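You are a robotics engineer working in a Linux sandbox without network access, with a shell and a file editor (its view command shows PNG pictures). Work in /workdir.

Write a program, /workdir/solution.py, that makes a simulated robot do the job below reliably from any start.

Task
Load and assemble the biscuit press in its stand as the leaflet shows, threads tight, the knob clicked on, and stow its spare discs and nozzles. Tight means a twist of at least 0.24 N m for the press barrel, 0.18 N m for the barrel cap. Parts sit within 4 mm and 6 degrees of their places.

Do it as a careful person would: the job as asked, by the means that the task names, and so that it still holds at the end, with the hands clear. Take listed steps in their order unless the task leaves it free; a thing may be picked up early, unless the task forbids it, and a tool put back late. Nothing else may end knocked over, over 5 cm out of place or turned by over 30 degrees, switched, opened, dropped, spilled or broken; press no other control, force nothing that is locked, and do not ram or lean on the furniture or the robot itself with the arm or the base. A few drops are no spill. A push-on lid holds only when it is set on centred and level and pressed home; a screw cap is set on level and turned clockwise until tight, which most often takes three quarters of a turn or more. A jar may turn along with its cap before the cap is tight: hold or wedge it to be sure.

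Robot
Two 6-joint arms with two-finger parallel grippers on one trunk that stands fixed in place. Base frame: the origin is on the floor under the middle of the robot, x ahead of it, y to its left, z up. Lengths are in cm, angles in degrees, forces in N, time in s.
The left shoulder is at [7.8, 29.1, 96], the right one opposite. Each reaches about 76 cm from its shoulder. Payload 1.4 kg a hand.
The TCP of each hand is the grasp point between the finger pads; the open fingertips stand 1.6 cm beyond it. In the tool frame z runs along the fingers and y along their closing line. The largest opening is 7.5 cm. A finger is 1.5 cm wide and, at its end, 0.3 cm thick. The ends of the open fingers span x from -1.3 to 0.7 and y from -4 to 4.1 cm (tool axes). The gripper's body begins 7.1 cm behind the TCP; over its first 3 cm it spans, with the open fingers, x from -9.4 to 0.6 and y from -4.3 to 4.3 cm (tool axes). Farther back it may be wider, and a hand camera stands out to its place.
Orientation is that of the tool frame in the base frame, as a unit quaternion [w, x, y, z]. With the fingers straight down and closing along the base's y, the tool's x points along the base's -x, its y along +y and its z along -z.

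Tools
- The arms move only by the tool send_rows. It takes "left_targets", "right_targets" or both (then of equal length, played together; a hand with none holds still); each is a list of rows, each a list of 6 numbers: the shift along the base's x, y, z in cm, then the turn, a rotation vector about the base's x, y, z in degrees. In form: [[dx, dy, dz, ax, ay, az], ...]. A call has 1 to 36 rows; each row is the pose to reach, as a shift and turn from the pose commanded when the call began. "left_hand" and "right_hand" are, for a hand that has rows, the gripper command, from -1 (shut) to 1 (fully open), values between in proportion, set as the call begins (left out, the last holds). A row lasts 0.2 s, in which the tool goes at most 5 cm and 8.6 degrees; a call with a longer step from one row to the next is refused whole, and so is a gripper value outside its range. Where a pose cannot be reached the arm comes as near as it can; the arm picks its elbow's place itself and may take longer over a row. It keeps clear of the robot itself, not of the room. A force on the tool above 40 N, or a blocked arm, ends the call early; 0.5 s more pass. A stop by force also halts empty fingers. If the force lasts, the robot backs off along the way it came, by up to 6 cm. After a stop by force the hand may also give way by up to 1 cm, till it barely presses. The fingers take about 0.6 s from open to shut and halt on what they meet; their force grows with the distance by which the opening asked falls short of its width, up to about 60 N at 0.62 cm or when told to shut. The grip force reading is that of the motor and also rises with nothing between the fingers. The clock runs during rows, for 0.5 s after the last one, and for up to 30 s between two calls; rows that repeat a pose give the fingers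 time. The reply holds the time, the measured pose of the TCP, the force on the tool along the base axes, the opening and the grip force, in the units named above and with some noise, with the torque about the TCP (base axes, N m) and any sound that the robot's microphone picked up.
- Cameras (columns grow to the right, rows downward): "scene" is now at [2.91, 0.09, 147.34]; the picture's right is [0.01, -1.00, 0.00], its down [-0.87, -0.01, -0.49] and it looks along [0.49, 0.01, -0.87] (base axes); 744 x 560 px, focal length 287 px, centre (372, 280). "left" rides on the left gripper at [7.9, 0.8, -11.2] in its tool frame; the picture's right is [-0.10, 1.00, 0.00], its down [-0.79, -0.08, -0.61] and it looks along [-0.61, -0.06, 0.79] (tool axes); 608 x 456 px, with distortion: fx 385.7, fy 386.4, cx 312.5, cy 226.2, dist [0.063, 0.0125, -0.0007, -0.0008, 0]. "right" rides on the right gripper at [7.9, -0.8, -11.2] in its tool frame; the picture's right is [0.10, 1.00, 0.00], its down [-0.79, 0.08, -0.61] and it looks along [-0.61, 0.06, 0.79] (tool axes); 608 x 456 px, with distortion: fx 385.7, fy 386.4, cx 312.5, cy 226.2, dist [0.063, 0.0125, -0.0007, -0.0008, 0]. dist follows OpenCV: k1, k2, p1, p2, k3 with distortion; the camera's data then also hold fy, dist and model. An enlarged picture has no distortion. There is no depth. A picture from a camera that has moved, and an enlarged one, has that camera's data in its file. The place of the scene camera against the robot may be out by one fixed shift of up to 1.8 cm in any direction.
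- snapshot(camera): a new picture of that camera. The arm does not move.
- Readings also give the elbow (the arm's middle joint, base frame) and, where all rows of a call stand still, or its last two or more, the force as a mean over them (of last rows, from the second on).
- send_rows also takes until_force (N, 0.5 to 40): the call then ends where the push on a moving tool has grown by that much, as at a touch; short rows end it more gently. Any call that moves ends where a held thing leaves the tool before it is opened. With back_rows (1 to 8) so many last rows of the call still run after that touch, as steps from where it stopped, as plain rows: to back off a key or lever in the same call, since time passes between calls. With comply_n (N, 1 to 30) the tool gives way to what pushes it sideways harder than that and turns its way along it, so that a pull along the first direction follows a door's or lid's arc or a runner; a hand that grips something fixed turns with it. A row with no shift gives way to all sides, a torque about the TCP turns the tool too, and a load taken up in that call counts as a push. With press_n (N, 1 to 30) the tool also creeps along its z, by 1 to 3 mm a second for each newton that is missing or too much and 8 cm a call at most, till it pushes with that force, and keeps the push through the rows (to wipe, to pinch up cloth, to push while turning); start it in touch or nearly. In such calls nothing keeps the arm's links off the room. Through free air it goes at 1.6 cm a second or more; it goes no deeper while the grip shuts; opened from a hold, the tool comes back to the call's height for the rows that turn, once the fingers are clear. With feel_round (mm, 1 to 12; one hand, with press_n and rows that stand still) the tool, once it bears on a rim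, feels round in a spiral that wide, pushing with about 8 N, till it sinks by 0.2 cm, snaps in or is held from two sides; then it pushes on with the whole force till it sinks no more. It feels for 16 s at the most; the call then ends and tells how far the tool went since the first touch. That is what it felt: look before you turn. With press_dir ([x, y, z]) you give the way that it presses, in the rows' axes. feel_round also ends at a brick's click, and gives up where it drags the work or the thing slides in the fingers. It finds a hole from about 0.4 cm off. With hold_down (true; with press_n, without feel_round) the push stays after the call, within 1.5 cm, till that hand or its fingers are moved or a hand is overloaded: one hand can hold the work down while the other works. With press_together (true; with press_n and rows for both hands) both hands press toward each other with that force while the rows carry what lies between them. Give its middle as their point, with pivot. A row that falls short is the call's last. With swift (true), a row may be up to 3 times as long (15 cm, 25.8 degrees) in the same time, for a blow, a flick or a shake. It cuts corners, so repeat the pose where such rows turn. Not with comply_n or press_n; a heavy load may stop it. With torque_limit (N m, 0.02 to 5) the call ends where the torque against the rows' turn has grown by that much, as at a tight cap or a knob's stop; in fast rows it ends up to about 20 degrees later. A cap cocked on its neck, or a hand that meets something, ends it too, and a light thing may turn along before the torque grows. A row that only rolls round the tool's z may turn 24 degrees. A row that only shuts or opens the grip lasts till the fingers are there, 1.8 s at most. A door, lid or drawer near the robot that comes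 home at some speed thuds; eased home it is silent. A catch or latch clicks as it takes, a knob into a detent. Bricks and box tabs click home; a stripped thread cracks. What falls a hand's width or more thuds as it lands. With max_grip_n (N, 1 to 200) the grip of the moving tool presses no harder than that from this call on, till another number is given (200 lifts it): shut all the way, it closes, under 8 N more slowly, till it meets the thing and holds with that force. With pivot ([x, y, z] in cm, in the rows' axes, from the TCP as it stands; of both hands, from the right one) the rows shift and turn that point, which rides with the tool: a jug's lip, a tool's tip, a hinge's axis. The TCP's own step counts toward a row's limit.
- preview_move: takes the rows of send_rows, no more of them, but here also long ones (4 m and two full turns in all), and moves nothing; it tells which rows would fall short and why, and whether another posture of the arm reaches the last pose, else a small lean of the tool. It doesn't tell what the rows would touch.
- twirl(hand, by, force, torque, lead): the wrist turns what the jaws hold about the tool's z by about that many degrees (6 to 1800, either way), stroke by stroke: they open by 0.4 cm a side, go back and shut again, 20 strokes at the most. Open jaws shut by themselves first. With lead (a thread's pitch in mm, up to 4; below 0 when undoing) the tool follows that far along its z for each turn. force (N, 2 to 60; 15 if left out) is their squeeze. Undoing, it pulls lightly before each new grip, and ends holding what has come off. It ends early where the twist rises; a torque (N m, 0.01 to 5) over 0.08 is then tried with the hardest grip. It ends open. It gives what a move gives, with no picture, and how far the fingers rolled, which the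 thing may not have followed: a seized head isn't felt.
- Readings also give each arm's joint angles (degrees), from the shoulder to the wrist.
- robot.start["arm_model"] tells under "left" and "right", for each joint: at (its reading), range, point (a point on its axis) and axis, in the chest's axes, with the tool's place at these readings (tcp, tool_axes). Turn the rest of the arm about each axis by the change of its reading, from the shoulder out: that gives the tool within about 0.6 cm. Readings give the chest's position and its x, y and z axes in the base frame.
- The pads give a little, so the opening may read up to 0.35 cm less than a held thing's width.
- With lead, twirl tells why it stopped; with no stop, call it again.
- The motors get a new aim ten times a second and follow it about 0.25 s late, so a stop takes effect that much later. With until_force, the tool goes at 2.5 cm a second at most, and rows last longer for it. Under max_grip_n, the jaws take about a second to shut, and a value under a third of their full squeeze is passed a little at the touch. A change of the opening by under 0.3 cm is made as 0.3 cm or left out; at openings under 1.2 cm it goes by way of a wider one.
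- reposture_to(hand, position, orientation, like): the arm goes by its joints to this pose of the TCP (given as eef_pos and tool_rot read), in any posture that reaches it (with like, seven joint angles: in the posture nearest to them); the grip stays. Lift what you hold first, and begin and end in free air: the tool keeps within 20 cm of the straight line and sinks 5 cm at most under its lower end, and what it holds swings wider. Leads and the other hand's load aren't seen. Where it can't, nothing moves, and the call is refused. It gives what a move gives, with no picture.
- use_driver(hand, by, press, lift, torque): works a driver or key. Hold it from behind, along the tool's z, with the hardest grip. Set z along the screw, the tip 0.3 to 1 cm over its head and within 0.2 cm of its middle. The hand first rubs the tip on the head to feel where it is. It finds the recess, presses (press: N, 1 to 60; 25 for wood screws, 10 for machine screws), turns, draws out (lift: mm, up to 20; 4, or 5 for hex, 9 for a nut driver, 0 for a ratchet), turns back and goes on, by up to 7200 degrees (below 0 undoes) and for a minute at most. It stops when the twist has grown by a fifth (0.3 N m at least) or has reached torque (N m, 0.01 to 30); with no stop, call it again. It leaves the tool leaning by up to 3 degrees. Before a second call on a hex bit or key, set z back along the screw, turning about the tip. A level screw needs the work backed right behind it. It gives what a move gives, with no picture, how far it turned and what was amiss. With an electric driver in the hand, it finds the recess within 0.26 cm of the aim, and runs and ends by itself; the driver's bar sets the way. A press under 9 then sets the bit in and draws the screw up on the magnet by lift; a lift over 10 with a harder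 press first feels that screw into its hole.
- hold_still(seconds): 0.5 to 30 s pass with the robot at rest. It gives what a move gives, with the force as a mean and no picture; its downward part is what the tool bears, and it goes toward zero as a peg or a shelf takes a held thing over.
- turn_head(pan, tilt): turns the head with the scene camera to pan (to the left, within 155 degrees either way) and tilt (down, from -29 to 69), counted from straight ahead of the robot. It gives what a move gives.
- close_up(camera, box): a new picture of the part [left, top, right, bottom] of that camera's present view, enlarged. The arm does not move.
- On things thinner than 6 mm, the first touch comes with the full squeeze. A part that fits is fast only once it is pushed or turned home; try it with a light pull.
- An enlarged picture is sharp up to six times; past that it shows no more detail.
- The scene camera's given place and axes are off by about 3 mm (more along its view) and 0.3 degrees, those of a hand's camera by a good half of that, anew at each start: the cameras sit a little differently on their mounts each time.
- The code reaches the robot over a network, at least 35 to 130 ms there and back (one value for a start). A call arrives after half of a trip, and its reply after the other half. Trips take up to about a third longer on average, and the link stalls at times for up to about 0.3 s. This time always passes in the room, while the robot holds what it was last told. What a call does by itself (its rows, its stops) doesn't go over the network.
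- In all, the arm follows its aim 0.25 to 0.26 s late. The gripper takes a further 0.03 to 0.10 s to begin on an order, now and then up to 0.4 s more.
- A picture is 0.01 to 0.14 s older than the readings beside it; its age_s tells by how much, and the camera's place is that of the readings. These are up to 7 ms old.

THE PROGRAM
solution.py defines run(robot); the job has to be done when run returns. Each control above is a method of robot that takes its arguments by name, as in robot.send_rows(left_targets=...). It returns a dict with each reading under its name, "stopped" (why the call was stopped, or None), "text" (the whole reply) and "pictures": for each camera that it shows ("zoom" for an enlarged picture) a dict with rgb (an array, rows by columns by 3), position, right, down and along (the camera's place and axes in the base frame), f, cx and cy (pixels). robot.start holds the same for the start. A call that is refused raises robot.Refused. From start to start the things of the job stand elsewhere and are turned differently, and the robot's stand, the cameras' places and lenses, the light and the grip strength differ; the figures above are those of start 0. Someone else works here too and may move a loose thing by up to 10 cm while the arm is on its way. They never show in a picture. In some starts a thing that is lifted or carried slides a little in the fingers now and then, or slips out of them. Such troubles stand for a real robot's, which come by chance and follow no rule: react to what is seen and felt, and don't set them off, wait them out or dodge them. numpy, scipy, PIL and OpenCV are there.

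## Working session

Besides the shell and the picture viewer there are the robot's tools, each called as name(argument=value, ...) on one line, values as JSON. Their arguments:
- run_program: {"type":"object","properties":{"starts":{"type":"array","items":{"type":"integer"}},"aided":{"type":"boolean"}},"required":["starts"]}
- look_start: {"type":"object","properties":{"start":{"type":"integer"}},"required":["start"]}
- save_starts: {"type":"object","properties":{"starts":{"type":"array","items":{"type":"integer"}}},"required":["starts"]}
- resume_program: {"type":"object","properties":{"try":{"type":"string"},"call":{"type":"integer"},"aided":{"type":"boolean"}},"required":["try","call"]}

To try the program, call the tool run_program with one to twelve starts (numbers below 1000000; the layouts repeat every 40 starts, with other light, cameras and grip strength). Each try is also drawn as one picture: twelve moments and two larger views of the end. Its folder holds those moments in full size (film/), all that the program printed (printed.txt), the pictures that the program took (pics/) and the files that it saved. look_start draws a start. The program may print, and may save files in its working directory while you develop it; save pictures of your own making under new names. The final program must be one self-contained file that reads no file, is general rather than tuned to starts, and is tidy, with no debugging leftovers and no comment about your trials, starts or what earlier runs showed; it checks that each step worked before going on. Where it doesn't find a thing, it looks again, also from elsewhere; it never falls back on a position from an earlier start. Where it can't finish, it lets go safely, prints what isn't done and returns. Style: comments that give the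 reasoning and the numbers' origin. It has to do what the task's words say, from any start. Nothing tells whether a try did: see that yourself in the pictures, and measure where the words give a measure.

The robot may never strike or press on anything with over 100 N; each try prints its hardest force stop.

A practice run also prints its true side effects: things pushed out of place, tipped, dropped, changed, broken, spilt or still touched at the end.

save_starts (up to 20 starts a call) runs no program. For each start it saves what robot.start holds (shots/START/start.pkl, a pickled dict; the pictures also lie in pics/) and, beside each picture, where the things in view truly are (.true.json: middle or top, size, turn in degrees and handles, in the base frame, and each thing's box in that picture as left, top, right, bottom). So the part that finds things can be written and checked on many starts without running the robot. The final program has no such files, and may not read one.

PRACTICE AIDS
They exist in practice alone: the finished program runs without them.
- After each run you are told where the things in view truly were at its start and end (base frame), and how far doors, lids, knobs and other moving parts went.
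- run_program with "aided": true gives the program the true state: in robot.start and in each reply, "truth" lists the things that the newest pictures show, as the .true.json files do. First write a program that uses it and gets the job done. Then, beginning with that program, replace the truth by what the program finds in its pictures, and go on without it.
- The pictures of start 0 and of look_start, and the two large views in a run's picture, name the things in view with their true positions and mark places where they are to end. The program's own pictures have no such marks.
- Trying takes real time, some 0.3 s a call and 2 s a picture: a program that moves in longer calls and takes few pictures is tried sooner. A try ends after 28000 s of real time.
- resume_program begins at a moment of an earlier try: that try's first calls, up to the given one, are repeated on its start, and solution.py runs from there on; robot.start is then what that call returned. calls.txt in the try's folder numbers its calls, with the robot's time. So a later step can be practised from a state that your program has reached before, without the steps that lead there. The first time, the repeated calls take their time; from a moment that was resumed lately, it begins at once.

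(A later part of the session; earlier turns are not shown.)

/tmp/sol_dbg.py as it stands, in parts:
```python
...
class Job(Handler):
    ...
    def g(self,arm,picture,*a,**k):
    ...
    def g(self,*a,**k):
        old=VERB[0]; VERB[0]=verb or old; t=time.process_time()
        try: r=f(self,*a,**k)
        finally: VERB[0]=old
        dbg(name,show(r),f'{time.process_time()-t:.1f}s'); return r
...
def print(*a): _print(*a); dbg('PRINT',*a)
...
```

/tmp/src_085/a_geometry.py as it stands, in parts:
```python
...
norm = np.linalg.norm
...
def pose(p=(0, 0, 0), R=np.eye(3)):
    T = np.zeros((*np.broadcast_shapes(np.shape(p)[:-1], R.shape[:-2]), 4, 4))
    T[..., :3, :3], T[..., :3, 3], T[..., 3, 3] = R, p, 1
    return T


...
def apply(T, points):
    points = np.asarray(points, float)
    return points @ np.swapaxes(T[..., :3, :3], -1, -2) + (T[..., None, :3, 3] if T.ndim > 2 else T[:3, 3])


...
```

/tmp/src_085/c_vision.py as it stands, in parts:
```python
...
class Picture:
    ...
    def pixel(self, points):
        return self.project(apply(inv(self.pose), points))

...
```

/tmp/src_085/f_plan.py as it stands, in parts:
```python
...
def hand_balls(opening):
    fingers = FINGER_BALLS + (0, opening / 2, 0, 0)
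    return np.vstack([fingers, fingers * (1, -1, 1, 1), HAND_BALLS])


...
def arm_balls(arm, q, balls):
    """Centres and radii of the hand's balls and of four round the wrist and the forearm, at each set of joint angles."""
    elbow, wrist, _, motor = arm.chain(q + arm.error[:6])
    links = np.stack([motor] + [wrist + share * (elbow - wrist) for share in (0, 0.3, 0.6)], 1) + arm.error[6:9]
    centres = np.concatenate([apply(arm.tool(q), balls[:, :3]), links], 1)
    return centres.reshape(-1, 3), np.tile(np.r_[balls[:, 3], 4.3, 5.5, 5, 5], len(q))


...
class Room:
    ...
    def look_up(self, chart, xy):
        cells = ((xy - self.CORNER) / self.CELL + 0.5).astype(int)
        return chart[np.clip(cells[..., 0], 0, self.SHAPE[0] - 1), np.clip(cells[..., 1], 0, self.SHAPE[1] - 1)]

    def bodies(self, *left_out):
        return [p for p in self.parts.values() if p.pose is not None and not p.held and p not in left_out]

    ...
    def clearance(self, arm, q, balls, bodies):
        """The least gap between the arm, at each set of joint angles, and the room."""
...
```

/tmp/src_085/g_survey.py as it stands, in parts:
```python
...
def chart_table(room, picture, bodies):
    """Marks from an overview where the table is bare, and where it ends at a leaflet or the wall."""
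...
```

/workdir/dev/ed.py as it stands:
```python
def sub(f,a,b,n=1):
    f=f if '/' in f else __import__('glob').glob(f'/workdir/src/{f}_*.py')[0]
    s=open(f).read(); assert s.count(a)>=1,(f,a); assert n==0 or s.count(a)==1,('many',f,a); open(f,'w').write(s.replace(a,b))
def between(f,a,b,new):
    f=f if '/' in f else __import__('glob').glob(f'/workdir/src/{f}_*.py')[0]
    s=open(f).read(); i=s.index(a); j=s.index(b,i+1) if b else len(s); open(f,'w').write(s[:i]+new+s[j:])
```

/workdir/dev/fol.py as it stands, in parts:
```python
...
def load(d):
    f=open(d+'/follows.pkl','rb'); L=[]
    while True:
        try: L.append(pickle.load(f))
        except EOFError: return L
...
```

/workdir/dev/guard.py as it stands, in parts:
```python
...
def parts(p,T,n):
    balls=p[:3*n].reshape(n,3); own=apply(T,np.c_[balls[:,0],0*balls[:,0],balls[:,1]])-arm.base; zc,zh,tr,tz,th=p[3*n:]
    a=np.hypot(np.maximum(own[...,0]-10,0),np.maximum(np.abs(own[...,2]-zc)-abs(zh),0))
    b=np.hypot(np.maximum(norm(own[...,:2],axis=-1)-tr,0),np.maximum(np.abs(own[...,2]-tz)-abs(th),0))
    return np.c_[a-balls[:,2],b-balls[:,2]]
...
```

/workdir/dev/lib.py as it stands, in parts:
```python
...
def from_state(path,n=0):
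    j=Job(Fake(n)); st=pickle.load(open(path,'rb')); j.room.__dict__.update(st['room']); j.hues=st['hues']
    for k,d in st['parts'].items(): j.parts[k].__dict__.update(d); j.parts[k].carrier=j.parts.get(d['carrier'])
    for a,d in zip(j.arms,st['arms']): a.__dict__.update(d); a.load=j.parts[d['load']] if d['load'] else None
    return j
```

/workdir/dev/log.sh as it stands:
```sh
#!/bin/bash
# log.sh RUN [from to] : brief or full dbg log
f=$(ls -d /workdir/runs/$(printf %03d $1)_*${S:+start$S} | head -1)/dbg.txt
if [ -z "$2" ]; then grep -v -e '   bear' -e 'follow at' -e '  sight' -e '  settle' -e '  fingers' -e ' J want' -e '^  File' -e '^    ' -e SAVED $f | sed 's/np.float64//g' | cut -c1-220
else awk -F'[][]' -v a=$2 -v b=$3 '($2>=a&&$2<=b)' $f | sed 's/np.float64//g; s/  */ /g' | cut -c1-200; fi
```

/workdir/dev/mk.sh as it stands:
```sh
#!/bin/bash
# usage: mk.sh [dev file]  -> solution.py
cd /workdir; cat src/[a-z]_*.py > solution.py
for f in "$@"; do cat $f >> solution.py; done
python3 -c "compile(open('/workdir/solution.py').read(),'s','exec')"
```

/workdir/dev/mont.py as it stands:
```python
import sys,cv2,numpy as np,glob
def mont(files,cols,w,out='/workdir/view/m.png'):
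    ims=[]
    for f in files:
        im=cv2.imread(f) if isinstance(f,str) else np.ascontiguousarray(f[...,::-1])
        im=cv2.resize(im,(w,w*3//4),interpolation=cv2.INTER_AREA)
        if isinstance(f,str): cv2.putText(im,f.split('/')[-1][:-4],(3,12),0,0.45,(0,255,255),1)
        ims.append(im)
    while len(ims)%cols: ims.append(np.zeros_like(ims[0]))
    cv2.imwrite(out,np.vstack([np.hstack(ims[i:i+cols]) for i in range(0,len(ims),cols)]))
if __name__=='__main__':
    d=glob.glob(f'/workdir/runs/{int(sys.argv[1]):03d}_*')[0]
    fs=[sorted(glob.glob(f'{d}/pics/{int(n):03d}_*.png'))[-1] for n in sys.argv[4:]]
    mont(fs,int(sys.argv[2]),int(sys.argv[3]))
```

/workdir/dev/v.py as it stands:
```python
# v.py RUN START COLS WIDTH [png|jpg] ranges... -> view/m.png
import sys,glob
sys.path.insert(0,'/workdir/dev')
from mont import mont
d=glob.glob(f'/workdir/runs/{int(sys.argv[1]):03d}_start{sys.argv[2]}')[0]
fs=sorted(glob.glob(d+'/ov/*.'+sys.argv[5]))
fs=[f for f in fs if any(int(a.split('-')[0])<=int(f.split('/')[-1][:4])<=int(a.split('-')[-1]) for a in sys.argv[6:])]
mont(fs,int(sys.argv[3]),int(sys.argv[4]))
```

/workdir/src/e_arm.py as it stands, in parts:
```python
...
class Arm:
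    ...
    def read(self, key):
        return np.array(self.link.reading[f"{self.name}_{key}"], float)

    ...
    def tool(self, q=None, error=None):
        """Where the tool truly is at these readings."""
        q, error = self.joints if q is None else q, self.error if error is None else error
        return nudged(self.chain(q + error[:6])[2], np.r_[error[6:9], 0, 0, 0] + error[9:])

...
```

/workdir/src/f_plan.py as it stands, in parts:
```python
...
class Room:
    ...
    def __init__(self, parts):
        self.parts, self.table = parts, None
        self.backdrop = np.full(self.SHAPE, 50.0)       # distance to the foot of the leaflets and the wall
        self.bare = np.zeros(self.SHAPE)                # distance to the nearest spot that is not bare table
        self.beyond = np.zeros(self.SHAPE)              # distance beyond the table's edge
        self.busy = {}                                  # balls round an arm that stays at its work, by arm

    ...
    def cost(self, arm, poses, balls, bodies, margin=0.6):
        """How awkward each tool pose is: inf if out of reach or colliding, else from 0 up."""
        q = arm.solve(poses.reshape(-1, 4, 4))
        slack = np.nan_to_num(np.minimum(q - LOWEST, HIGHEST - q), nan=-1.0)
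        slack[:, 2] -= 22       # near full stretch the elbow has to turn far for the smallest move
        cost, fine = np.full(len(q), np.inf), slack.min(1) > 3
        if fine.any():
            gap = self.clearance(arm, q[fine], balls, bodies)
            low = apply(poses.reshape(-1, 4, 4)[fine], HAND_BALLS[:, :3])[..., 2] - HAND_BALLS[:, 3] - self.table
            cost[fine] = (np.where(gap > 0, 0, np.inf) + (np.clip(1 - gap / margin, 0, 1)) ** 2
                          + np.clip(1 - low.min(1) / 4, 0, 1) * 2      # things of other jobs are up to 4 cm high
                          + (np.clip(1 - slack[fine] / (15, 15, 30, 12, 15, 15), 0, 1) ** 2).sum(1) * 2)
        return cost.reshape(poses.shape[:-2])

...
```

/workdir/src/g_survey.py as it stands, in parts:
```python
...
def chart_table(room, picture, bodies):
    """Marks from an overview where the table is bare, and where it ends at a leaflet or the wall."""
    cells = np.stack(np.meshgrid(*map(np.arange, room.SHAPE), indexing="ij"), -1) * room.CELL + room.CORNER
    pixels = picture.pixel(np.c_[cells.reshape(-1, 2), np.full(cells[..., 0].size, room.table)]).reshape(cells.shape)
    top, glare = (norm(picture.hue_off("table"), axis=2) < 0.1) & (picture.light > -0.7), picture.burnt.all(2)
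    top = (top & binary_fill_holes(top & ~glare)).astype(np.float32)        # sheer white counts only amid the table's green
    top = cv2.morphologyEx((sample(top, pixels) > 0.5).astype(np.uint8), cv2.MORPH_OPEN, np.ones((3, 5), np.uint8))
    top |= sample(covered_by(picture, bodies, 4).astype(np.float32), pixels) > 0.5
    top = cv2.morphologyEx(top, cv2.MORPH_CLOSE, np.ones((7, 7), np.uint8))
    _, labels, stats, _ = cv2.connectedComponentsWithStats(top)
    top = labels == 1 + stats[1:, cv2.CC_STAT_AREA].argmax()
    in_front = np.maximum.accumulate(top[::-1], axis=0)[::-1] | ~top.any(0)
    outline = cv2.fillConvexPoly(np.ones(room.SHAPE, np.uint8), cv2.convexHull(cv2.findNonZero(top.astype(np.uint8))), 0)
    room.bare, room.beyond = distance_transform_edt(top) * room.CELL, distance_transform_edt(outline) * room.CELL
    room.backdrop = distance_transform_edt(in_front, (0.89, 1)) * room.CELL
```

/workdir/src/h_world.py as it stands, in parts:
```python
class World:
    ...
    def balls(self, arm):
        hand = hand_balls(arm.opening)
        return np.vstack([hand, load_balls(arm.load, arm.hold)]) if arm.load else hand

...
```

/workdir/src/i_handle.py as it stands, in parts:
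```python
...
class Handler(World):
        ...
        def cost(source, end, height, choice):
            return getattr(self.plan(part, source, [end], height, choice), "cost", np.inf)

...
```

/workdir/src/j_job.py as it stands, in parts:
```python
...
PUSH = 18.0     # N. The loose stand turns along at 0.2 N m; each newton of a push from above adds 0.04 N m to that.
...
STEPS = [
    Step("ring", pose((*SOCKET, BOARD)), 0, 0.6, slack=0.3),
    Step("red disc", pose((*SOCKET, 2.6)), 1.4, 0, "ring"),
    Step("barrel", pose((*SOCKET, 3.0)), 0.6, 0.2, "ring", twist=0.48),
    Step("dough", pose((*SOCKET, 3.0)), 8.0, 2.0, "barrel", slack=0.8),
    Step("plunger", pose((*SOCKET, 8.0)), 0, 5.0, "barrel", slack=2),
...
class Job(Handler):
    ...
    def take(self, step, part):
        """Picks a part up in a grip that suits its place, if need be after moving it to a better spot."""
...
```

```bash
cd /workdir; S=46 dev/log.sh 85 83 112 | cut -c1-150; python3 - <<'EOF'
exec(open('/workdir/dev/lib.py').read())
np.set_printoptions(precision=1,suppress=True,linewidth=200)
j=from_state('runs/085_start46/state_81.pkl'); a=j.arms[0]
f=open('runs/085_start46/follows.pkl','rb')
while True:
    try: d=pickle.load(f)
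    except EOFError: break
    if 84<=d['c']<=106 and d['arm']=='left':
        c,r=arm_balls(a,d['q'][None],hand_balls(6.4)); g=norm(c-(32.4+.4,58.6,j.room.table+1.5),axis=1)-r; k=g.argmin()
        print(d['c'],a.tool(d['q'])[:3,3],a.tool(d['q'])[:3,2],'nearest ball',k,c[k],r[k],round(g[k],1),'F',d['F'])
print(j.room.table)
EOF
python3 dev/v.py 85 46 3 400 jpg 86-105
```

```text
[83] find_missing [] 0.0s
[84] fingers 6.4 -> 6.43 0.1
[86] sight barrel True sc 0.52 0.52/0.51 col 0.82 seen 65 cam [ 0.06 0. 0.11 -0.14 -0.01 0.01] body [-0.2 -0.15 -0. 0.04 0.01 2.38]
[88] settle 2 calls, miss [0.01 0. 0.18] [-0.34 -0.12 0.24]
[90] sight barrel True sc 0.43 0.43/0.49 col 0.72 seen 39 cam [ 0.09 -0.05 0.09 -0.05 0.03 -0.01] body [-0.03 0.03 -0.01 -0.02 -0.01 -1.62]
[101] settle 11 calls, miss [ 0.09 0.15 -0.93] [ 0.72 -1.05 -0.65]
[102] fingers 0.0 -> 4.45 21.3
[105] sight_load barrel True sc 0.26 0.26/0.29 col 0.36 seen 43 cam [ 0. 0. -0. -0. -0. -0.] body [-0.02 -0.1 0.42 1.53 1.67 -0.05]
[106] settle 1 calls, miss [0. 0.09 0.07] [ 0.45 -0.03 0.1 ]
[107] follow at [50.08 39.91 74.22] miss [-0.05 0.04 -0.04 0.18 0.21 -0.02] F [-0.6 0.4 -0.9]
[108] follow at [50.16 40.05 74.17] miss [-0.12 -0.04 -0.19 -0.19 0.29 0.02] F [-0.6 -1.7 0.3]
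[109] follow at [50.16 40.05 74.17] miss [-0.12 -0.03 -0.57 -0.13 0.33 0.01] F [-0.5 -0.1 2.2]
[109] lower 0.7959341619069278 0.0s
[110] fingers 6.050000000000001 -> 6.05 0.1
[112] fingers 6.4 -> 6.36 0.0
85 [41.6 49.5 81.1] [ 0.1 -0.5 -0.8] nearest ball 14 [34.9 59.2 82.7] 1.5 6.3 F [ 1.3  0.6 -0.2]
87 [41.2 49.  78.5] [ 0.1 -0.5 -0.8] nearest ball 14 [34.  58.5 80.1] 1.5 3.6 F [-1.6 -0.5 -0.4]
88 [41.1 49.2 78.4] [ 0.1 -0.5 -0.8] nearest ball 14 [34.  58.6 80.1] 1.5 3.6 F [-0.1  0.5 -0.7]
89 [41.2 49.3 76.9] [ 0.1 -0.5 -0.8] nearest ball 14 [34.1 58.7 78.7] 1.5 2.2 F [ 0.3 -0.2  2.8]
91 [41.2 49.2 77. ] [ 0.1 -0.5 -0.8] nearest ball 14 [34.2 58.8 78.6] 1.5 2.2 F [-1.1 -1.1  3.7]
92 [41.2 49.2 76.9] [ 0.1 -0.5 -0.8] nearest ball 14 [34.2 58.8 78.6] 1.5 2.2 F [-0.5 -0.6  4.3]
93 [41.2 49.3 76.9] [ 0.1 -0.5 -0.8] nearest ball 14 [34.2 58.8 78.6] 1.5 2.2 F [-0.6 -1.   3.9]
94 [41.3 49.2 76.9] [ 0.1 -0.5 -0.8] nearest ball 14 [34.3 58.8 78.6] 1.5 2.2 F [0.3 0.2 4.8]
95 [41.2 49.2 76.9] [ 0.1 -0.5 -0.8] nearest ball 14 [34.2 58.8 78.6] 1.5 2.2 F [-0.2 -1.3  5.1]
96 [41.2 49.2 76.9] [ 0.1 -0.5 -0.8] nearest ball 14 [34.2 58.8 78.6] 1.5 2.2 F [1.4 1.9 5.5]
97 [41.1 49.3 76.9] [ 0.1 -0.5 -0.8] nearest ball 14 [34.2 58.8 78.6] 1.5 2.2 F [1.  1.3 4.4]
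98 [41.1 49.2 76.9] [ 0.1 -0.5 -0.8] nearest ball 14 [34.2 58.8 78.6] 1.5 2.2 F [ 0.6 -0.2  4.5]
99 [41.1 49.2 76.9] [ 0.1 -0.5 -0.8] nearest ball 14 [34.2 58.8 78.6] 1.5 2.2 F [-0.2 -0.6  4.4]
100 [41.1 49.2 76.9] [ 0.1 -0.5 -0.8] nearest ball 14 [34.2 58.8 78.6] 1.5 2.2 F [-0.6 -2.   4.6]
101 [41.1 49.2 76.9] [ 0.1 -0.5 -0.8] nearest ball 14 [34.2 58.8 78.6] 1.5 2.2 F [-0.7  0.5  5.3]
103 [41.1 49.1 80.8] [ 0.1 -0.5 -0.8] nearest ball 14 [34.2 58.7 82.5] 1.5 6.0 F [ 0.5  0.7 -0.9]
104 [49.8 38.3 84.3] [-0.   0.9 -0.5] nearest ball 1 [46.4 39.7 84.1] 0.16 24.8 F [-0.5  0.1 -1.3]
106 [49.8 38.6 82.4] [-0.   0.8 -0.5] nearest ball 1 [46.4 40.1 82. ] 0.16 23.9 F [-0.2  0.3 -0.6]
73.67394443173156
```

View /workdir/view/m.png

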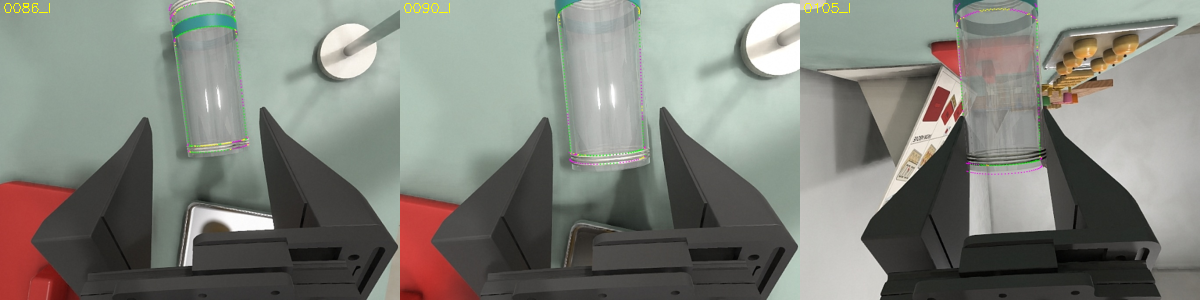

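```bash
cd /workdir; python3 - <<'EOF'
exec(open('/workdir/dev/lib.py').read())
ims=[]
for p in ('runs/085_start46/state_19.pkl','runs/087_start68/state_*.pkl'):
    f=sorted(glob.glob(p),key=lambda s:int(s.split('_')[-1][:-4]))[0]
    st=pickle.load(open(f,'rb')); pic=Picture(*st['overview']); r=st['room']; im=np.asarray(pic.shot['rgb']).copy()
    ii,jj=np.nonzero((r['bare']>0)&(r['bare']<0.8)); px=pic.pixel(np.c_[ii*.5+5,jj*.5-75,np.full(len(ii),r['table'])])
    im=cv2.resize(im[60:420,60:640],None,fx=2,fy=2,interpolation=cv2.INTER_CUBIC)
    for x,y in (px-(60,60))*2: cv2.circle(im,(int(x),int(y)),1,(255,0,255),-1)
    ims.append(im)
cv2.imwrite('view/m.png',np.vstack(ims)[...,::-1])
EOF
```

```text
(no output)
```

View /workdir/view/m.png

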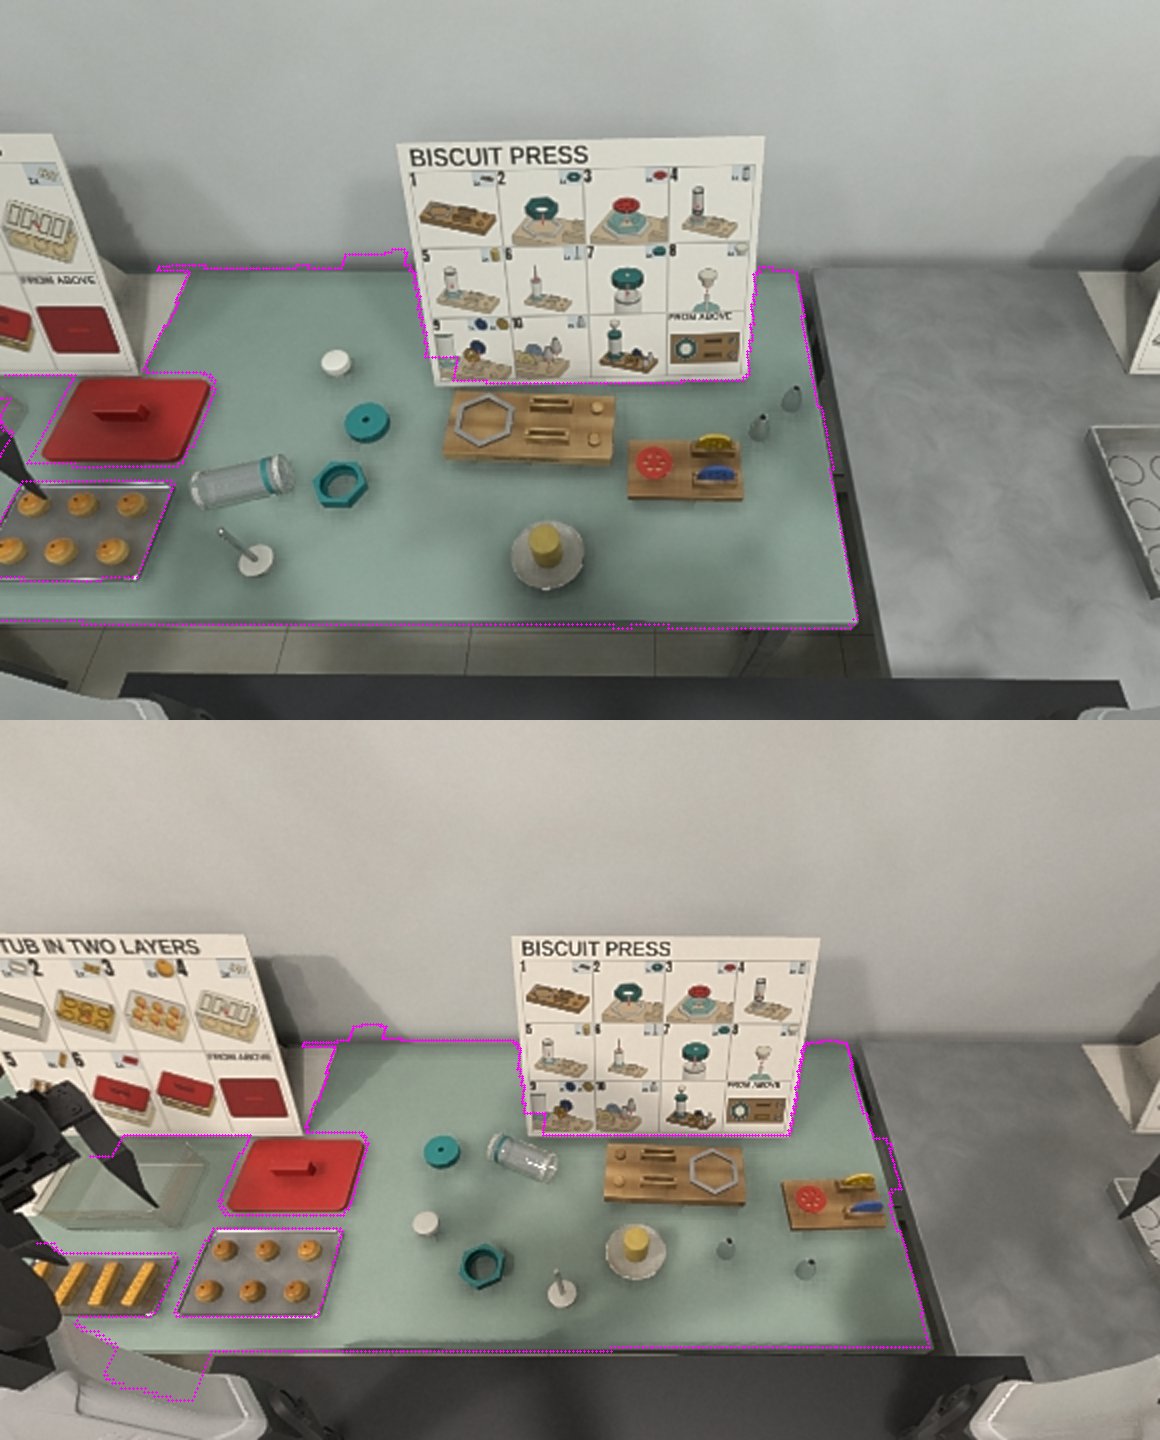

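```bash
cd /workdir; cat > /tmp/e.py <<'EOF'
exec(open('/workdir/dev/ed.py').read())
sub('f','''        self.busy = {}                                  # balls''','''        self.clutter = np.full(self.SHAPE, 50.0)        # distance to the things of other jobs
        self.busy = {}                                  # balls''')
between('f','''            gap = self.clearance(arm, q[fine], balls, bodies)''','''        return cost.reshape''','''            gap, centres = self.clearance(arm, q[fine], balls, bodies), apply(poses.reshape(-1, 4, 4)[fine], balls[:, :3])
            low = np.clip(1 - (centres[..., 2] - balls[:, 3] - self.table) / 4, 0, 1)       # things of other jobs are up to 3.5 cm high
            weights = 2 * (balls[:, 2] < -7) + 30 * (self.look_up(self.clutter, centres[..., :2]) < balls[:, 3] + 0.5)
            cost[fine] = (np.where(gap > 0, 0, np.inf) + (np.clip(1 - gap / margin, 0, 1)) ** 2 + (low * weights).max(1)
                          + (np.clip(1 - slack[fine] / (15, 15, 30, 12, 15, 15), 0, 1) ** 2).sum(1) * 2)
''')
sub('g','''    room.backdrop = distance''','''    foreign = cv2.morphologyEx(((outline == 0) & ~top).astype(np.uint8), cv2.MORPH_OPEN, np.ones((9, 9), np.uint8))
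    room.clutter = distance_transform_edt(1 - foreign) * room.CELL
    room.backdrop = distance''')
sub('g','''Marks from an overview where the table is bare, and where''','''Marks from an overview where the table is bare, where other things stand on it, and where''')
EOF
python3 /tmp/e.py; cat > /tmp/p3.py <<'EOF'
exec(open('/workdir/dev/lib.py').read())
np.set_printoptions(precision=1,suppress=True,linewidth=220)
f='/workdir/runs/085_start46/state_'
j=from_state(f+'19.pkl'); pic=Picture(*pickle.load(open(f+'19.pkl','rb'))['overview']); chart_table(j.room,pic,j.room.bodies()); cl=j.room.clutter
j=from_state(f+'81.pkl'); step=STEPS[2]; p=j.parts['barrel']
for use in (0,1):
    if use: j.room.clutter=cl
    p0=p.pose
    def pick(part,g):
        T=part.pose@g.grip; b=hand_balls(6.4); c=apply(T,b[:,:3]); near=j.room.look_up(cl,c[:,:2])<b[:,3]+.5
        print(g.arm.name,round(g.cost,1),T[:3,3],T[:3,2],'lowest over clutter',(c[:,2]-b[:,3]-j.room.table)[near].min(initial=99))
    def set_down(arm,t): p.pose=t; print('   ->',p.middle,round(p.tilt))
    j.pick,j.set_down=pick,set_down; j.take(step,p); p.pose=p0; print()
cv2.imwrite('/workdir/view/m.png',cv2.resize((np.minimum(cl,5)*50).astype(np.uint8)[::-1,::-1],None,fx=2,fy=2))
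EOF
python3 /tmp/p3.py
```

```text
left 5.9 [41.7 49.4 76.1] [ 0.1 -0.5 -0.8] lowest over clutter 2.5927704841621875
   -> [50.  40.  78.7] 0
left 0.0 [50.  40.3 82.9] [ 0.  0. -1.] lowest over clutter 99.0

left 7.2 [41.6 49.6 76.4] [ 0.1 -0.4 -0.9] lowest over clutter 4.031670234123752
   -> [50.  40.  78.7] 0
left 0.0 [50.  40.3 82.9] [ 0.  0. -1.] lowest over clutter 99.0
```

```bash
cd /workdir
dev/mk.sh dev/dbg.py dev/exp11.py; cp -r src /tmp/src_088
```

```text
(no output)
```

run_program(starts=[68,72,74,75], aided=true)

```text
start 68: the program ran to its end; ended at 1355 s after 658 calls; force stops 0; side effects: none; picture: runs/088_start68/film.png
truly, at the start (base frame, cm): press stand middle [45.8, -8.1, 74.9], turned 88.0 degrees; six-sided end ring middle [31.1, 19.3, 73.8], turned 146.0 degrees; pattern disc middle [40.9, -27.8, 75.4], turned -88.0 degrees; pattern disc middle [43.3, -35.0, 76.4], turned -88.0 degrees; pattern disc middle [38.9, -35.2, 76.4], turned -88.0 degrees; chilled dough roll middle [33.4, -2.1, 75.9], turned 112.0 degrees; plunger middle [27.2, 8.0, 77.6], turned -134.0 degrees; piping nozzle middle [33.6, -14.9, 74.9], turned 137.0 degrees; piping nozzle middle [30.6, -25.6, 74.9], turned -114.0 degrees; press barrel middle [48.1, 15.0, 75.3], turned -115.0 degrees; barrel cap middle [50.0, 28.1, 73.7], turned -105.0 degrees; plunger knob middle [37.0, 27.8, 74.4], turned 29.0 degrees; drying block middle [41.1, -31.6, 74.4], turned -88.0 degrees; saucer middle [33.4, -2.1, 73.6], turned 112.0 degrees; leaflet middle [62.9, -6.0, 86.3], turned -90.0 degrees; pineapple biscuit middle [33.2, 43.6, 74.5], turned 170.0 degrees
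truly, at the end (base frame, cm): press stand middle [45.8, -8.1, 74.9], turned 88.0 degrees; six-sided end ring middle [45.5, -13.9, 76.0], turned 88.0 degrees; pattern disc middle [45.5, -13.8, 75.8], turned -62.0 degrees; pattern disc middle [48.4, -5.8, 77.4], turned -94.0 degrees; pattern disc middle [43.6, -5.4, 77.4], turned -91.0 degrees; chilled dough roll middle [45.5, -13.7, 78.5], turned 83.0 degrees; plunger middle [45.5, -13.8, 85.6], turned -175.0 degrees; piping nozzle middle [48.6, 0.1, 77.1], turned 5.0 degrees; piping nozzle middle [43.8, 0.3, 77.1], turned -177.0 degrees; press barrel middle [45.5, -13.9, 81.0], turned -95.0 degrees; barrel cap middle [45.5, -13.9, 85.8], turned 173.0 degrees; plunger knob middle [45.5, -13.8, 90.5], turned -105.0 degrees; pineapple biscuit middle [27.4, 43.6, 74.5], turned -70.0 degrees; pineapple biscuit middle [27.4, 49.5, 74.5], turned -110.0 degrees; pineapple biscuit middle [27.4, 55.4, 74.5], turned -150.0 degrees; pineapple biscuit middle [33.2, 43.6, 74.5], turned 170.0 degrees
The press is assembled.

start 72: the program ran to its end; ended at 1293 s after 630 calls; force stops 0; side effects: none; picture: runs/088_start72/film.png
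truly, at the start (base frame, cm): press stand middle [36.4, -1.6, 74.9], turned -8.0 degrees; six-sided end ring middle [51.9, 36.6, 73.8], turned -108.0 degrees; pattern disc middle [32.1, -16.9, 75.4], turned -91.0 degrees; pattern disc middle [34.0, -24.2, 76.4], turned -91.0 degrees; pattern disc middle [29.6, -24.1, 76.4], turned -91.0 degrees; chilled dough roll middle [34.4, 18.5, 75.9], turned 109.0 degrees; plunger middle [39.3, 29.0, 77.6], turned 80.0 degrees; piping nozzle middle [47.2, -13.6, 74.9], turned 94.0 degrees; piping nozzle middle [23.7, -22.6, 74.9], turned -129.0 degrees; press barrel middle [28.6, 29.2, 75.3], turned -168.0 degrees; barrel cap middle [41.8, 41.5, 73.7], turned -82.0 degrees; plunger knob middle [25.7, 39.8, 74.4], turned -103.0 degrees; saucer middle [34.4, 18.5, 73.6], turned 109.0 degrees; drying block middle [32.0, -20.7, 74.4], turned -91.0 degrees; leaflet middle [62.9, 4.0, 86.3], turned -90.0 degrees; pineapple biscuit middle [27.4, 53.6, 74.5], turned -70.0 degrees
truly, at the end (base frame, cm): press stand middle [36.4, -1.6, 74.9], turned -8.0 degrees; six-sided end ring middle [30.7, -0.7, 76.0], turned 171.0 degrees; pattern disc middle [30.7, -0.7, 75.8], turned -59.0 degrees; pattern disc middle [38.7, -4.2, 77.4], turned -9.0 degrees; pattern disc middle [39.3, 0.6, 77.4], turned -6.0 degrees; chilled dough roll middle [30.8, -0.7, 78.5], turned 81.0 degrees; plunger middle [30.7, -0.7, 85.6], turned 26.0 degrees; piping nozzle middle [45.1, -0.3, 77.1], turned 113.0 degrees; piping nozzle middle [44.4, -5.1, 77.1], turned 153.0 degrees; press barrel middle [30.7, -0.7, 81.0], turned 168.0 degrees; barrel cap middle [30.7, -0.7, 85.8], turned -131.0 degrees; plunger knob middle [30.7, -0.7, 90.5], turned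 101.0 degrees; pineapple biscuit middle [27.4, 53.6, 74.5], turned -70.0 degrees; pineapple biscuit middle [33.2, 53.6, 74.5], turned 170.0 degrees; pineapple biscuit middle [27.4, 59.5, 74.5], turned -110.0 degrees; pineapple biscuit middle [33.2, 59.5, 74.5], turned 130.0 degrees
The press is assembled.

start 74: the program ran to its end; ended at 1400 s after 696 calls; force stops 0; side effects: none; picture: runs/088_start74/film.png
truly, at the start (base frame, cm): press stand middle [42.6, -1.5, 74.9], turned -102.0 degrees; six-sided end ring middle [37.8, 25.7, 73.8], turned -161.0 degrees; pattern disc middle [40.2, -18.9, 75.4], turned -104.0 degrees; pattern disc middle [40.5, -26.5, 76.4], turned -104.0 degrees; pattern disc middle [36.2, -25.4, 76.4], turned -104.0 degrees; chilled dough roll middle [26.5, 10.3, 75.9], turned 92.0 degrees; plunger middle [46.3, 26.1, 77.6], turned 55.0 degrees; piping nozzle middle [48.7, -25.0, 74.9], turned -107.0 degrees; piping nozzle middle [30.3, -21.4, 74.9], turned -111.0 degrees; press barrel middle [49.6, 37.5, 75.3], turned 8.0 degrees; barrel cap middle [28.3, 22.3, 73.7], turned -62.0 degrees; plunger knob middle [45.0, 15.0, 74.4], turned -139.0 degrees; saucer middle [26.5, 10.3, 73.6], turned 92.0 degrees; drying block middle [39.3, -22.6, 74.4], turned -104.0 degrees; leaflet middle [62.3, 3.3, 86.3], turned -91.0 degrees; pineapple biscuit middle [27.3, 48.6, 74.5], turned -70.0 degrees
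truly, at the end (base frame, cm): press stand middle [42.6, -1.5, 74.9], turned -102.0 degrees; six-sided end ring middle [43.8, 4.2, 76.0], turned 138.0 degrees; pattern disc middle [43.8, 4.3, 75.8], turned -38.0 degrees; pattern disc middle [39.9, -3.5, 77.4], turned -104.0 degrees; pattern disc middle [44.3, -4.4, 77.4], turned -99.0 degrees; chilled dough roll middle [43.7, 4.0, 78.5], turned 144.0 degrees; plunger middle [43.7, 4.2, 85.6], turned 25.0 degrees; piping nozzle middle [38.4, -9.1, 77.1], turned -79.0 degrees; piping nozzle middle [43.3, -10.2, 77.1], turned -103.0 degrees; press barrel middle [43.8, 4.2, 81.0], turned 63.0 degrees; barrel cap middle [43.7, 4.2, 85.8], turned -11.0 degrees; plunger knob middle [43.7, 4.2, 90.5], turned -160.0 degrees; pineapple biscuit middle [27.3, 48.6, 74.5], turned -70.0 degrees; pineapple biscuit middle [27.3, 54.5, 74.5], turned -110.0 degrees; pineapple biscuit middle [33.2, 48.6, 74.5], turned 170.0 degrees; pineapple biscuit middle [33.2, 54.5, 74.5], turned 130.0 degrees
At the red disc: the right arm was stopped: stopped in row 6 (right hand): the held thing left the tool; the commanded pose is now the measured one.
The press is assembled.

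start 75: the program ran to its end; ended at 1238 s after 607 calls; force stops 0; side effects: none; picture: runs/088_start75/film.png
truly, at the start (base frame, cm): press stand middle [38.1, -2.5, 74.9], turned -73.0 degrees; six-sided end ring middle [40.0, 20.0, 73.8], turned -89.0 degrees; pattern disc middle [34.7, -19.2, 75.4], turned -82.0 degrees; pattern disc middle [37.8, -26.2, 76.4], turned -82.0 degrees; pattern disc middle [33.4, -26.8, 76.4], turned -82.0 degrees; chilled dough roll middle [22.0, -2.1, 75.9], turned 91.0 degrees; plunger middle [48.2, 35.8, 77.6], turned 122.0 degrees; piping nozzle middle [44.6, -22.0, 74.9], turned -14.0 degrees; piping nozzle middle [24.6, -14.3, 74.9], turned -87.0 degrees; press barrel middle [27.5, 16.6, 75.3], turned -177.0 degrees; barrel cap middle [26.8, 30.9, 73.7], turned 91.0 degrees; plunger knob middle [29.6, 24.7, 74.4], turned 173.0 degrees; saucer middle [22.0, -2.1, 73.6], turned 91.0 degrees; drying block middle [35.2, -23.0, 74.4], turned -82.0 degrees; leaflet middle [57.9, -1.0, 86.3], turned -90.0 degrees; pineapple biscuit middle [28.2, 48.6, 74.5], turned 170.0 degrees
truly, at the end (base frame, cm): press stand middle [38.1, -2.5, 74.9], turned -73.0 degrees; six-sided end ring middle [36.4, 3.0, 76.0], turned -135.0 degrees; pattern disc middle [36.4, 2.9, 75.8], turned -45.0 degrees; pattern disc middle [36.4, -5.8, 77.4], turned -71.0 degrees; pattern disc middle [41.0, -4.2, 77.4], turned -72.0 degrees; chilled dough roll middle [36.5, 3.2, 78.5], turned 12.0 degrees; plunger middle [36.4, 3.1, 85.6], turned 67.0 degrees; piping nozzle middle [42.9, -9.7, 77.1], turned 2.0 degrees; piping nozzle middle [38.1, -11.1, 77.1], turned -100.0 degrees; press barrel middle [36.4, 3.0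, 81.0], turned 63.0 degrees; barrel cap middle [36.4, 3.0, 85.8], turned 145.0 degrees; plunger knob middle [36.4, 3.1, 90.5], turned 30.0 degrees; pineapple biscuit middle [22.3, 48.6, 74.5], turned -70.0 degrees; pineapple biscuit middle [28.2, 48.6, 74.5], turned 170.0 degrees; pineapple biscuit middle [22.3, 54.5, 74.5], turned -110.0 degrees; pineapple biscuit middle [28.2, 54.5, 74.5], turned 130.0 degrees
The press is assembled.
```

```bash
cd /workdir; for d in runs/08[578]_*; do echo -n "$(basename $d) "; grep 'DONE yellow' $d/dbg.txt | grep -o '77\.[0-9]\]y[-0-9]*t[0-9]*' | tr '\n' ' '; grep TIMES $d/dbg.txt | tail -1 | grep -o 'cpu.*'; done; cat src/a_geometry.py src/b_shapes.py
```

```text
085_start41 77.4]y-111t85 77.4]y-105t95 cpu 63 wall 1401
085_start46 77.4]y-95t85 77.4]y-89t94 cpu 61 wall 1139
085_start66 cpu 154 wall 424
085_start67 77.4]y31t95 77.4]y-143t93 cpu 106 wall 1300
087_start66 77.4]y-109t85 77.4]y-110t85 cpu 131 wall 1344
087_start68 cpu 728 wall 2005
087_start69 77.4]y-69t95 77.4]y-71t94 cpu 73 wall 1094
087_start70 77.4]y92t85 77.4]y-88t95 cpu 77 wall 1095
088_start68 77.4]y-94t85 77.4]y-91t85 cpu 97 wall 2027
088_start72 77.4]y-9t87 77.4]y-7t85 cpu 110 wall 1954
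088_start74 77.4]y-101t90 77.4]y-99t95 cpu 134 wall 2143
088_start75 77.4]y-71t95 77.4]y-72t95 cpu 113 wall 1906
"""Loads and assembles a biscuit press in its stand, in the order of its leaflet.

The head camera finds the parts. From then on the hands' cameras guide every grip and every
placing, by fitting models of the parts to the edges in their pictures; the same fits correct
the arms' joint readings. Each step ends with a check. After a mishap the hands are freed,
the part is searched for, and the step is done again.
"""

from collections import Counter
from contextlib import suppress
from itertools import chain, islice, product

import cv2
import numpy as np
from scipy.linalg import block_diag
from scipy.ndimage import binary_fill_holes, distance_transform_edt
from scipy.spatial import ConvexHull
from scipy.spatial.distance import cdist
from scipy.spatial.transform import Rotation

# ---------------------------------------------------------------------------
# Geometry. Lengths are in cm and angles in degrees; a pose is a 4 x 4 matrix.
# ---------------------------------------------------------------------------

X, Y, Z = np.eye(3)
norm = np.linalg.norm


def unit(v):
    return v / (norm(v, axis=-1, keepdims=True) + 1e-12)


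def rot(vector):
    return Rotation.from_rotvec(np.radians(vector)).as_matrix()


def rotvec(R):
    return np.degrees(Rotation.from_matrix(R[:3, :3]).as_rotvec())


def about(axis, degrees):
    """Rotations about the x, y or z axis (0, 1, 2) by an angle or an array of angles."""
    c, s = np.cos(np.radians(degrees)), np.sin(np.radians(degrees))
    i, j = (axis + 1) % 3, (axis + 2) % 3
    R = np.zeros((*np.shape(degrees), 3, 3))
    R[..., axis, axis], R[..., i, i], R[..., j, j], R[..., j, i], R[..., i, j] = 1, c, c, s, -s
    return R


def pose(p=(0, 0, 0), R=np.eye(3)):
    T = np.zeros((*np.broadcast_shapes(np.shape(p)[:-1], R.shape[:-2]), 4, 4))
    T[..., :3, :3], T[..., :3, 3], T[..., 3, 3] = R, p, 1
    return T


def upright(p, yaw=0.0):
    return pose(p, about(2, yaw))


def inv(T):
    return pose(-T[:3, :3].T @ T[:3, 3], T[:3, :3].T)


def apply(T, points):
    points = np.asarray(points, float)
    return points @ np.swapaxes(T[..., :3, :3], -1, -2) + (T[..., None, :3, 3] if T.ndim > 2 else T[:3, 3])


def nudged(T, step):
    """T shifted by step[:3] and turned about its own origin by the rotation vector step[3:]."""
    return pose(T[..., :3, 3] + step[:3], rot(step[3:]) @ T[..., :3, :3])


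def step_between(A, B):
    """The step that nudges pose A into pose B."""
    return np.r_[B[:3, 3] - A[:3, 3], rotvec(B[:3, :3] @ A[:3, :3].T)]


def lifted(T, height):
    return pose(Z * height) @ T


def heading(v):
    return np.degrees(np.arctan2(v[1], v[0]))


def angle(a, b):
    return np.degrees(np.arccos(np.clip(unit(a) @ unit(b), -1, 1)))


def angle_from_down(directions):
    return np.degrees(np.arccos(np.clip(-directions[..., 2], -1, 1)))


def swing(a, b):
    """The least rotation that takes direction a to direction b."""
    return rot(unit(np.cross(a, b)) * angle(a, b))


def wrap(degrees, period=360.0):
    return (degrees + period / 2) % period - period / 2


# ---------------------------------------------------------------------------
# Shapes. A part is a list of solids; a solid is a convex body, perhaps with a
# convex bore through it, and knows the edges that a camera can see of it.
# ---------------------------------------------------------------------------


class Solid:
    def __init__(self, material, planes, corners, bore=None):
        self.material, self.planes, self.corners, self.bore = material, planes, corners, bore
        self.middle = corners.mean(0)
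        self.radius = norm(corners - self.middle, axis=1).max()
        self.lines, self.circles, self.flanks = [], [], []

    def hit(self, origin, rays):
        """Distance along each ray to this solid (inf for a miss) and the face's normal there."""
        enter, leave, face, _ = ray_span(self.planes, origin, rays)
        normal = self.planes[face, :3]
        if self.bore is not None:
            bore_in, bore_out, _, wall = ray_span(self.bore, origin, rays)
            inside = (bore_in < enter) & (enter < bore_out)
            enter = np.where(inside, bore_out, enter)
            normal = np.where(inside[:, None], -self.bore[wall, :3], normal)
        return np.where((enter < leave) & (enter > 0), enter, np.inf), normal


def ray_span(planes, origin, rays):
    """Where rays enter and leave the convex body {x: n.x <= d}, and through which planes."""
    slope = rays @ planes[:, :3].T + 1e-12
    reach = (planes[:, 3] - planes[:, :3] @ origin) / slope
    enter, leave = np.where(slope < 0, reach, -1e9), np.where(slope > 0, reach, 1e9)
    return enter.max(1), leave.min(1), enter.argmax(1), leave.argmin(1)


def block(material, centre, size):
    centre, half = np.array(centre, float), np.array(size) / 2
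    signs = np.array([(i, j, k) for i in (-1, 1) for j in (-1, 1) for k in (-1, 1)])
    planes = np.array([[*(s * a), s * a @ centre + a @ half] for a in np.eye(3) for s in (-1, 1)])
    solid = Solid(material, planes, centre + signs * half)
    solid.lines = [(solid.corners[i], solid.corners[j]) for i in range(8) for j in range(i)
                   if np.abs(signs[i] - signs[j]).sum() == 2]
    return solid


def ring_points(radius, z, count, at=(0, 0), phase=0.0):
    a = np.radians(phase + np.arange(count) * 360 / count)
    return np.c_[at[0] + radius * np.cos(a), at[1] + radius * np.sin(a), np.full(count, float(z))]


def turned(material, z0, z1, r0, r1=None, bore=0.0, at=(0, 0), sides=0, bore_sides=0, edges="bft"):
    """A cylinder or cone about z or, with sides, a prism with r0 from its axis to a flat.
    edges names those worth fitting: b(ottom), f(lank), t(op)."""
    r1 = r0 if r1 is None else r1

    def walls(flats, low, high, scale):
        """Round walls are 24-sided ones that lie just within the solid, so they hide none of its edges."""
        scale = 1 if flats else scale
        n = ring_points(1, scale * (low - high) / (z1 - z0), flats or 24)
        return np.c_[n, scale * low + n[:, :2] @ at + n[:, 2] * z0] / norm(n[0])

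    def corners(count, radius, z):
        return ring_points(radius / np.cos(np.pi / count), z, count, at, 180 / count)

    count = sides or 24
    planes = np.vstack([walls(sides, r0, r1, 0.99), [[0, 0, 1, z1], [0, 0, -1, -z0]]])
    solid = Solid(material, planes, np.vstack([corners(count, r0, z0), corners(count, r1, z1)]),
                  walls(bore_sides, bore, bore, 1) if bore else None)
    for key, z, outer in (("b", z0, r0), ("t", z1, r1)):
        for radius, flats in ((outer, sides), (bore, bore_sides)):
            if key in edges and flats and radius:
                points = corners(flats, radius, z)
                solid.lines += list(zip(points, np.roll(points, 1, 0)))
            elif key in edges and radius:
                solid.circles.append((np.array([*at, z]), radius))
    if "f" in edges and sides:
        solid.lines += list(zip(corners(sides, r0, z0), corners(sides, r1, z1)))
    elif "f" in edges:
        solid.flanks.append((np.array([*at, z0]), r0, z1 - z0, r1))
    return solid


def hull(material, points):
    points = np.array(points, float)
    equations = np.unique(ConvexHull(points).equations.round(6), axis=0)
    return Solid(material, equations * [1, 1, 1, -1], points)


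def edge_samples(solids, eye, spacing):
    """Points along all edges and outlines as seen from eye (in the part's frame), their tangents,
    and whether each lies on a smooth flank."""
    points, tangents, smooth = [], [], []
    for solid in solids:
        lines = [(a, b, False) for a, b in solid.lines]
        for foot, r0, height, r1 in solid.flanks:
            to_eye = eye - foot
            cosine = (r0 + (r1 - r0) * to_eye[2] / height) / norm(to_eye[:2])
            for side in (-1, 1) if abs(cosine) < 1 else ():
                out = rot(Z * (heading(to_eye) + side * np.degrees(np.arccos(cosine)))) @ X
                lines.append((foot + r0 * out, foot + r1 * out + height * Z, True))
        for a, b, flank in lines:
            count = int(norm(b - a) / spacing + 0.5)
            points.append(a + np.outer((np.arange(count) + 0.5) / max(count, 1), b - a))
            tangents.append(np.tile(unit(b - a), (count, 1)))
            smooth += [flank] * count
        for centre, radius in solid.circles:
            out = ring_points(1, 0, max(8, int(2 * np.pi * radius / spacing)))
            points.append(centre + radius * out)
            tangents.append(np.cross(Z, out))
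            smooth += [False] * len(out)
    return np.vstack(points), np.vstack(tangents), np.array(smooth)
```

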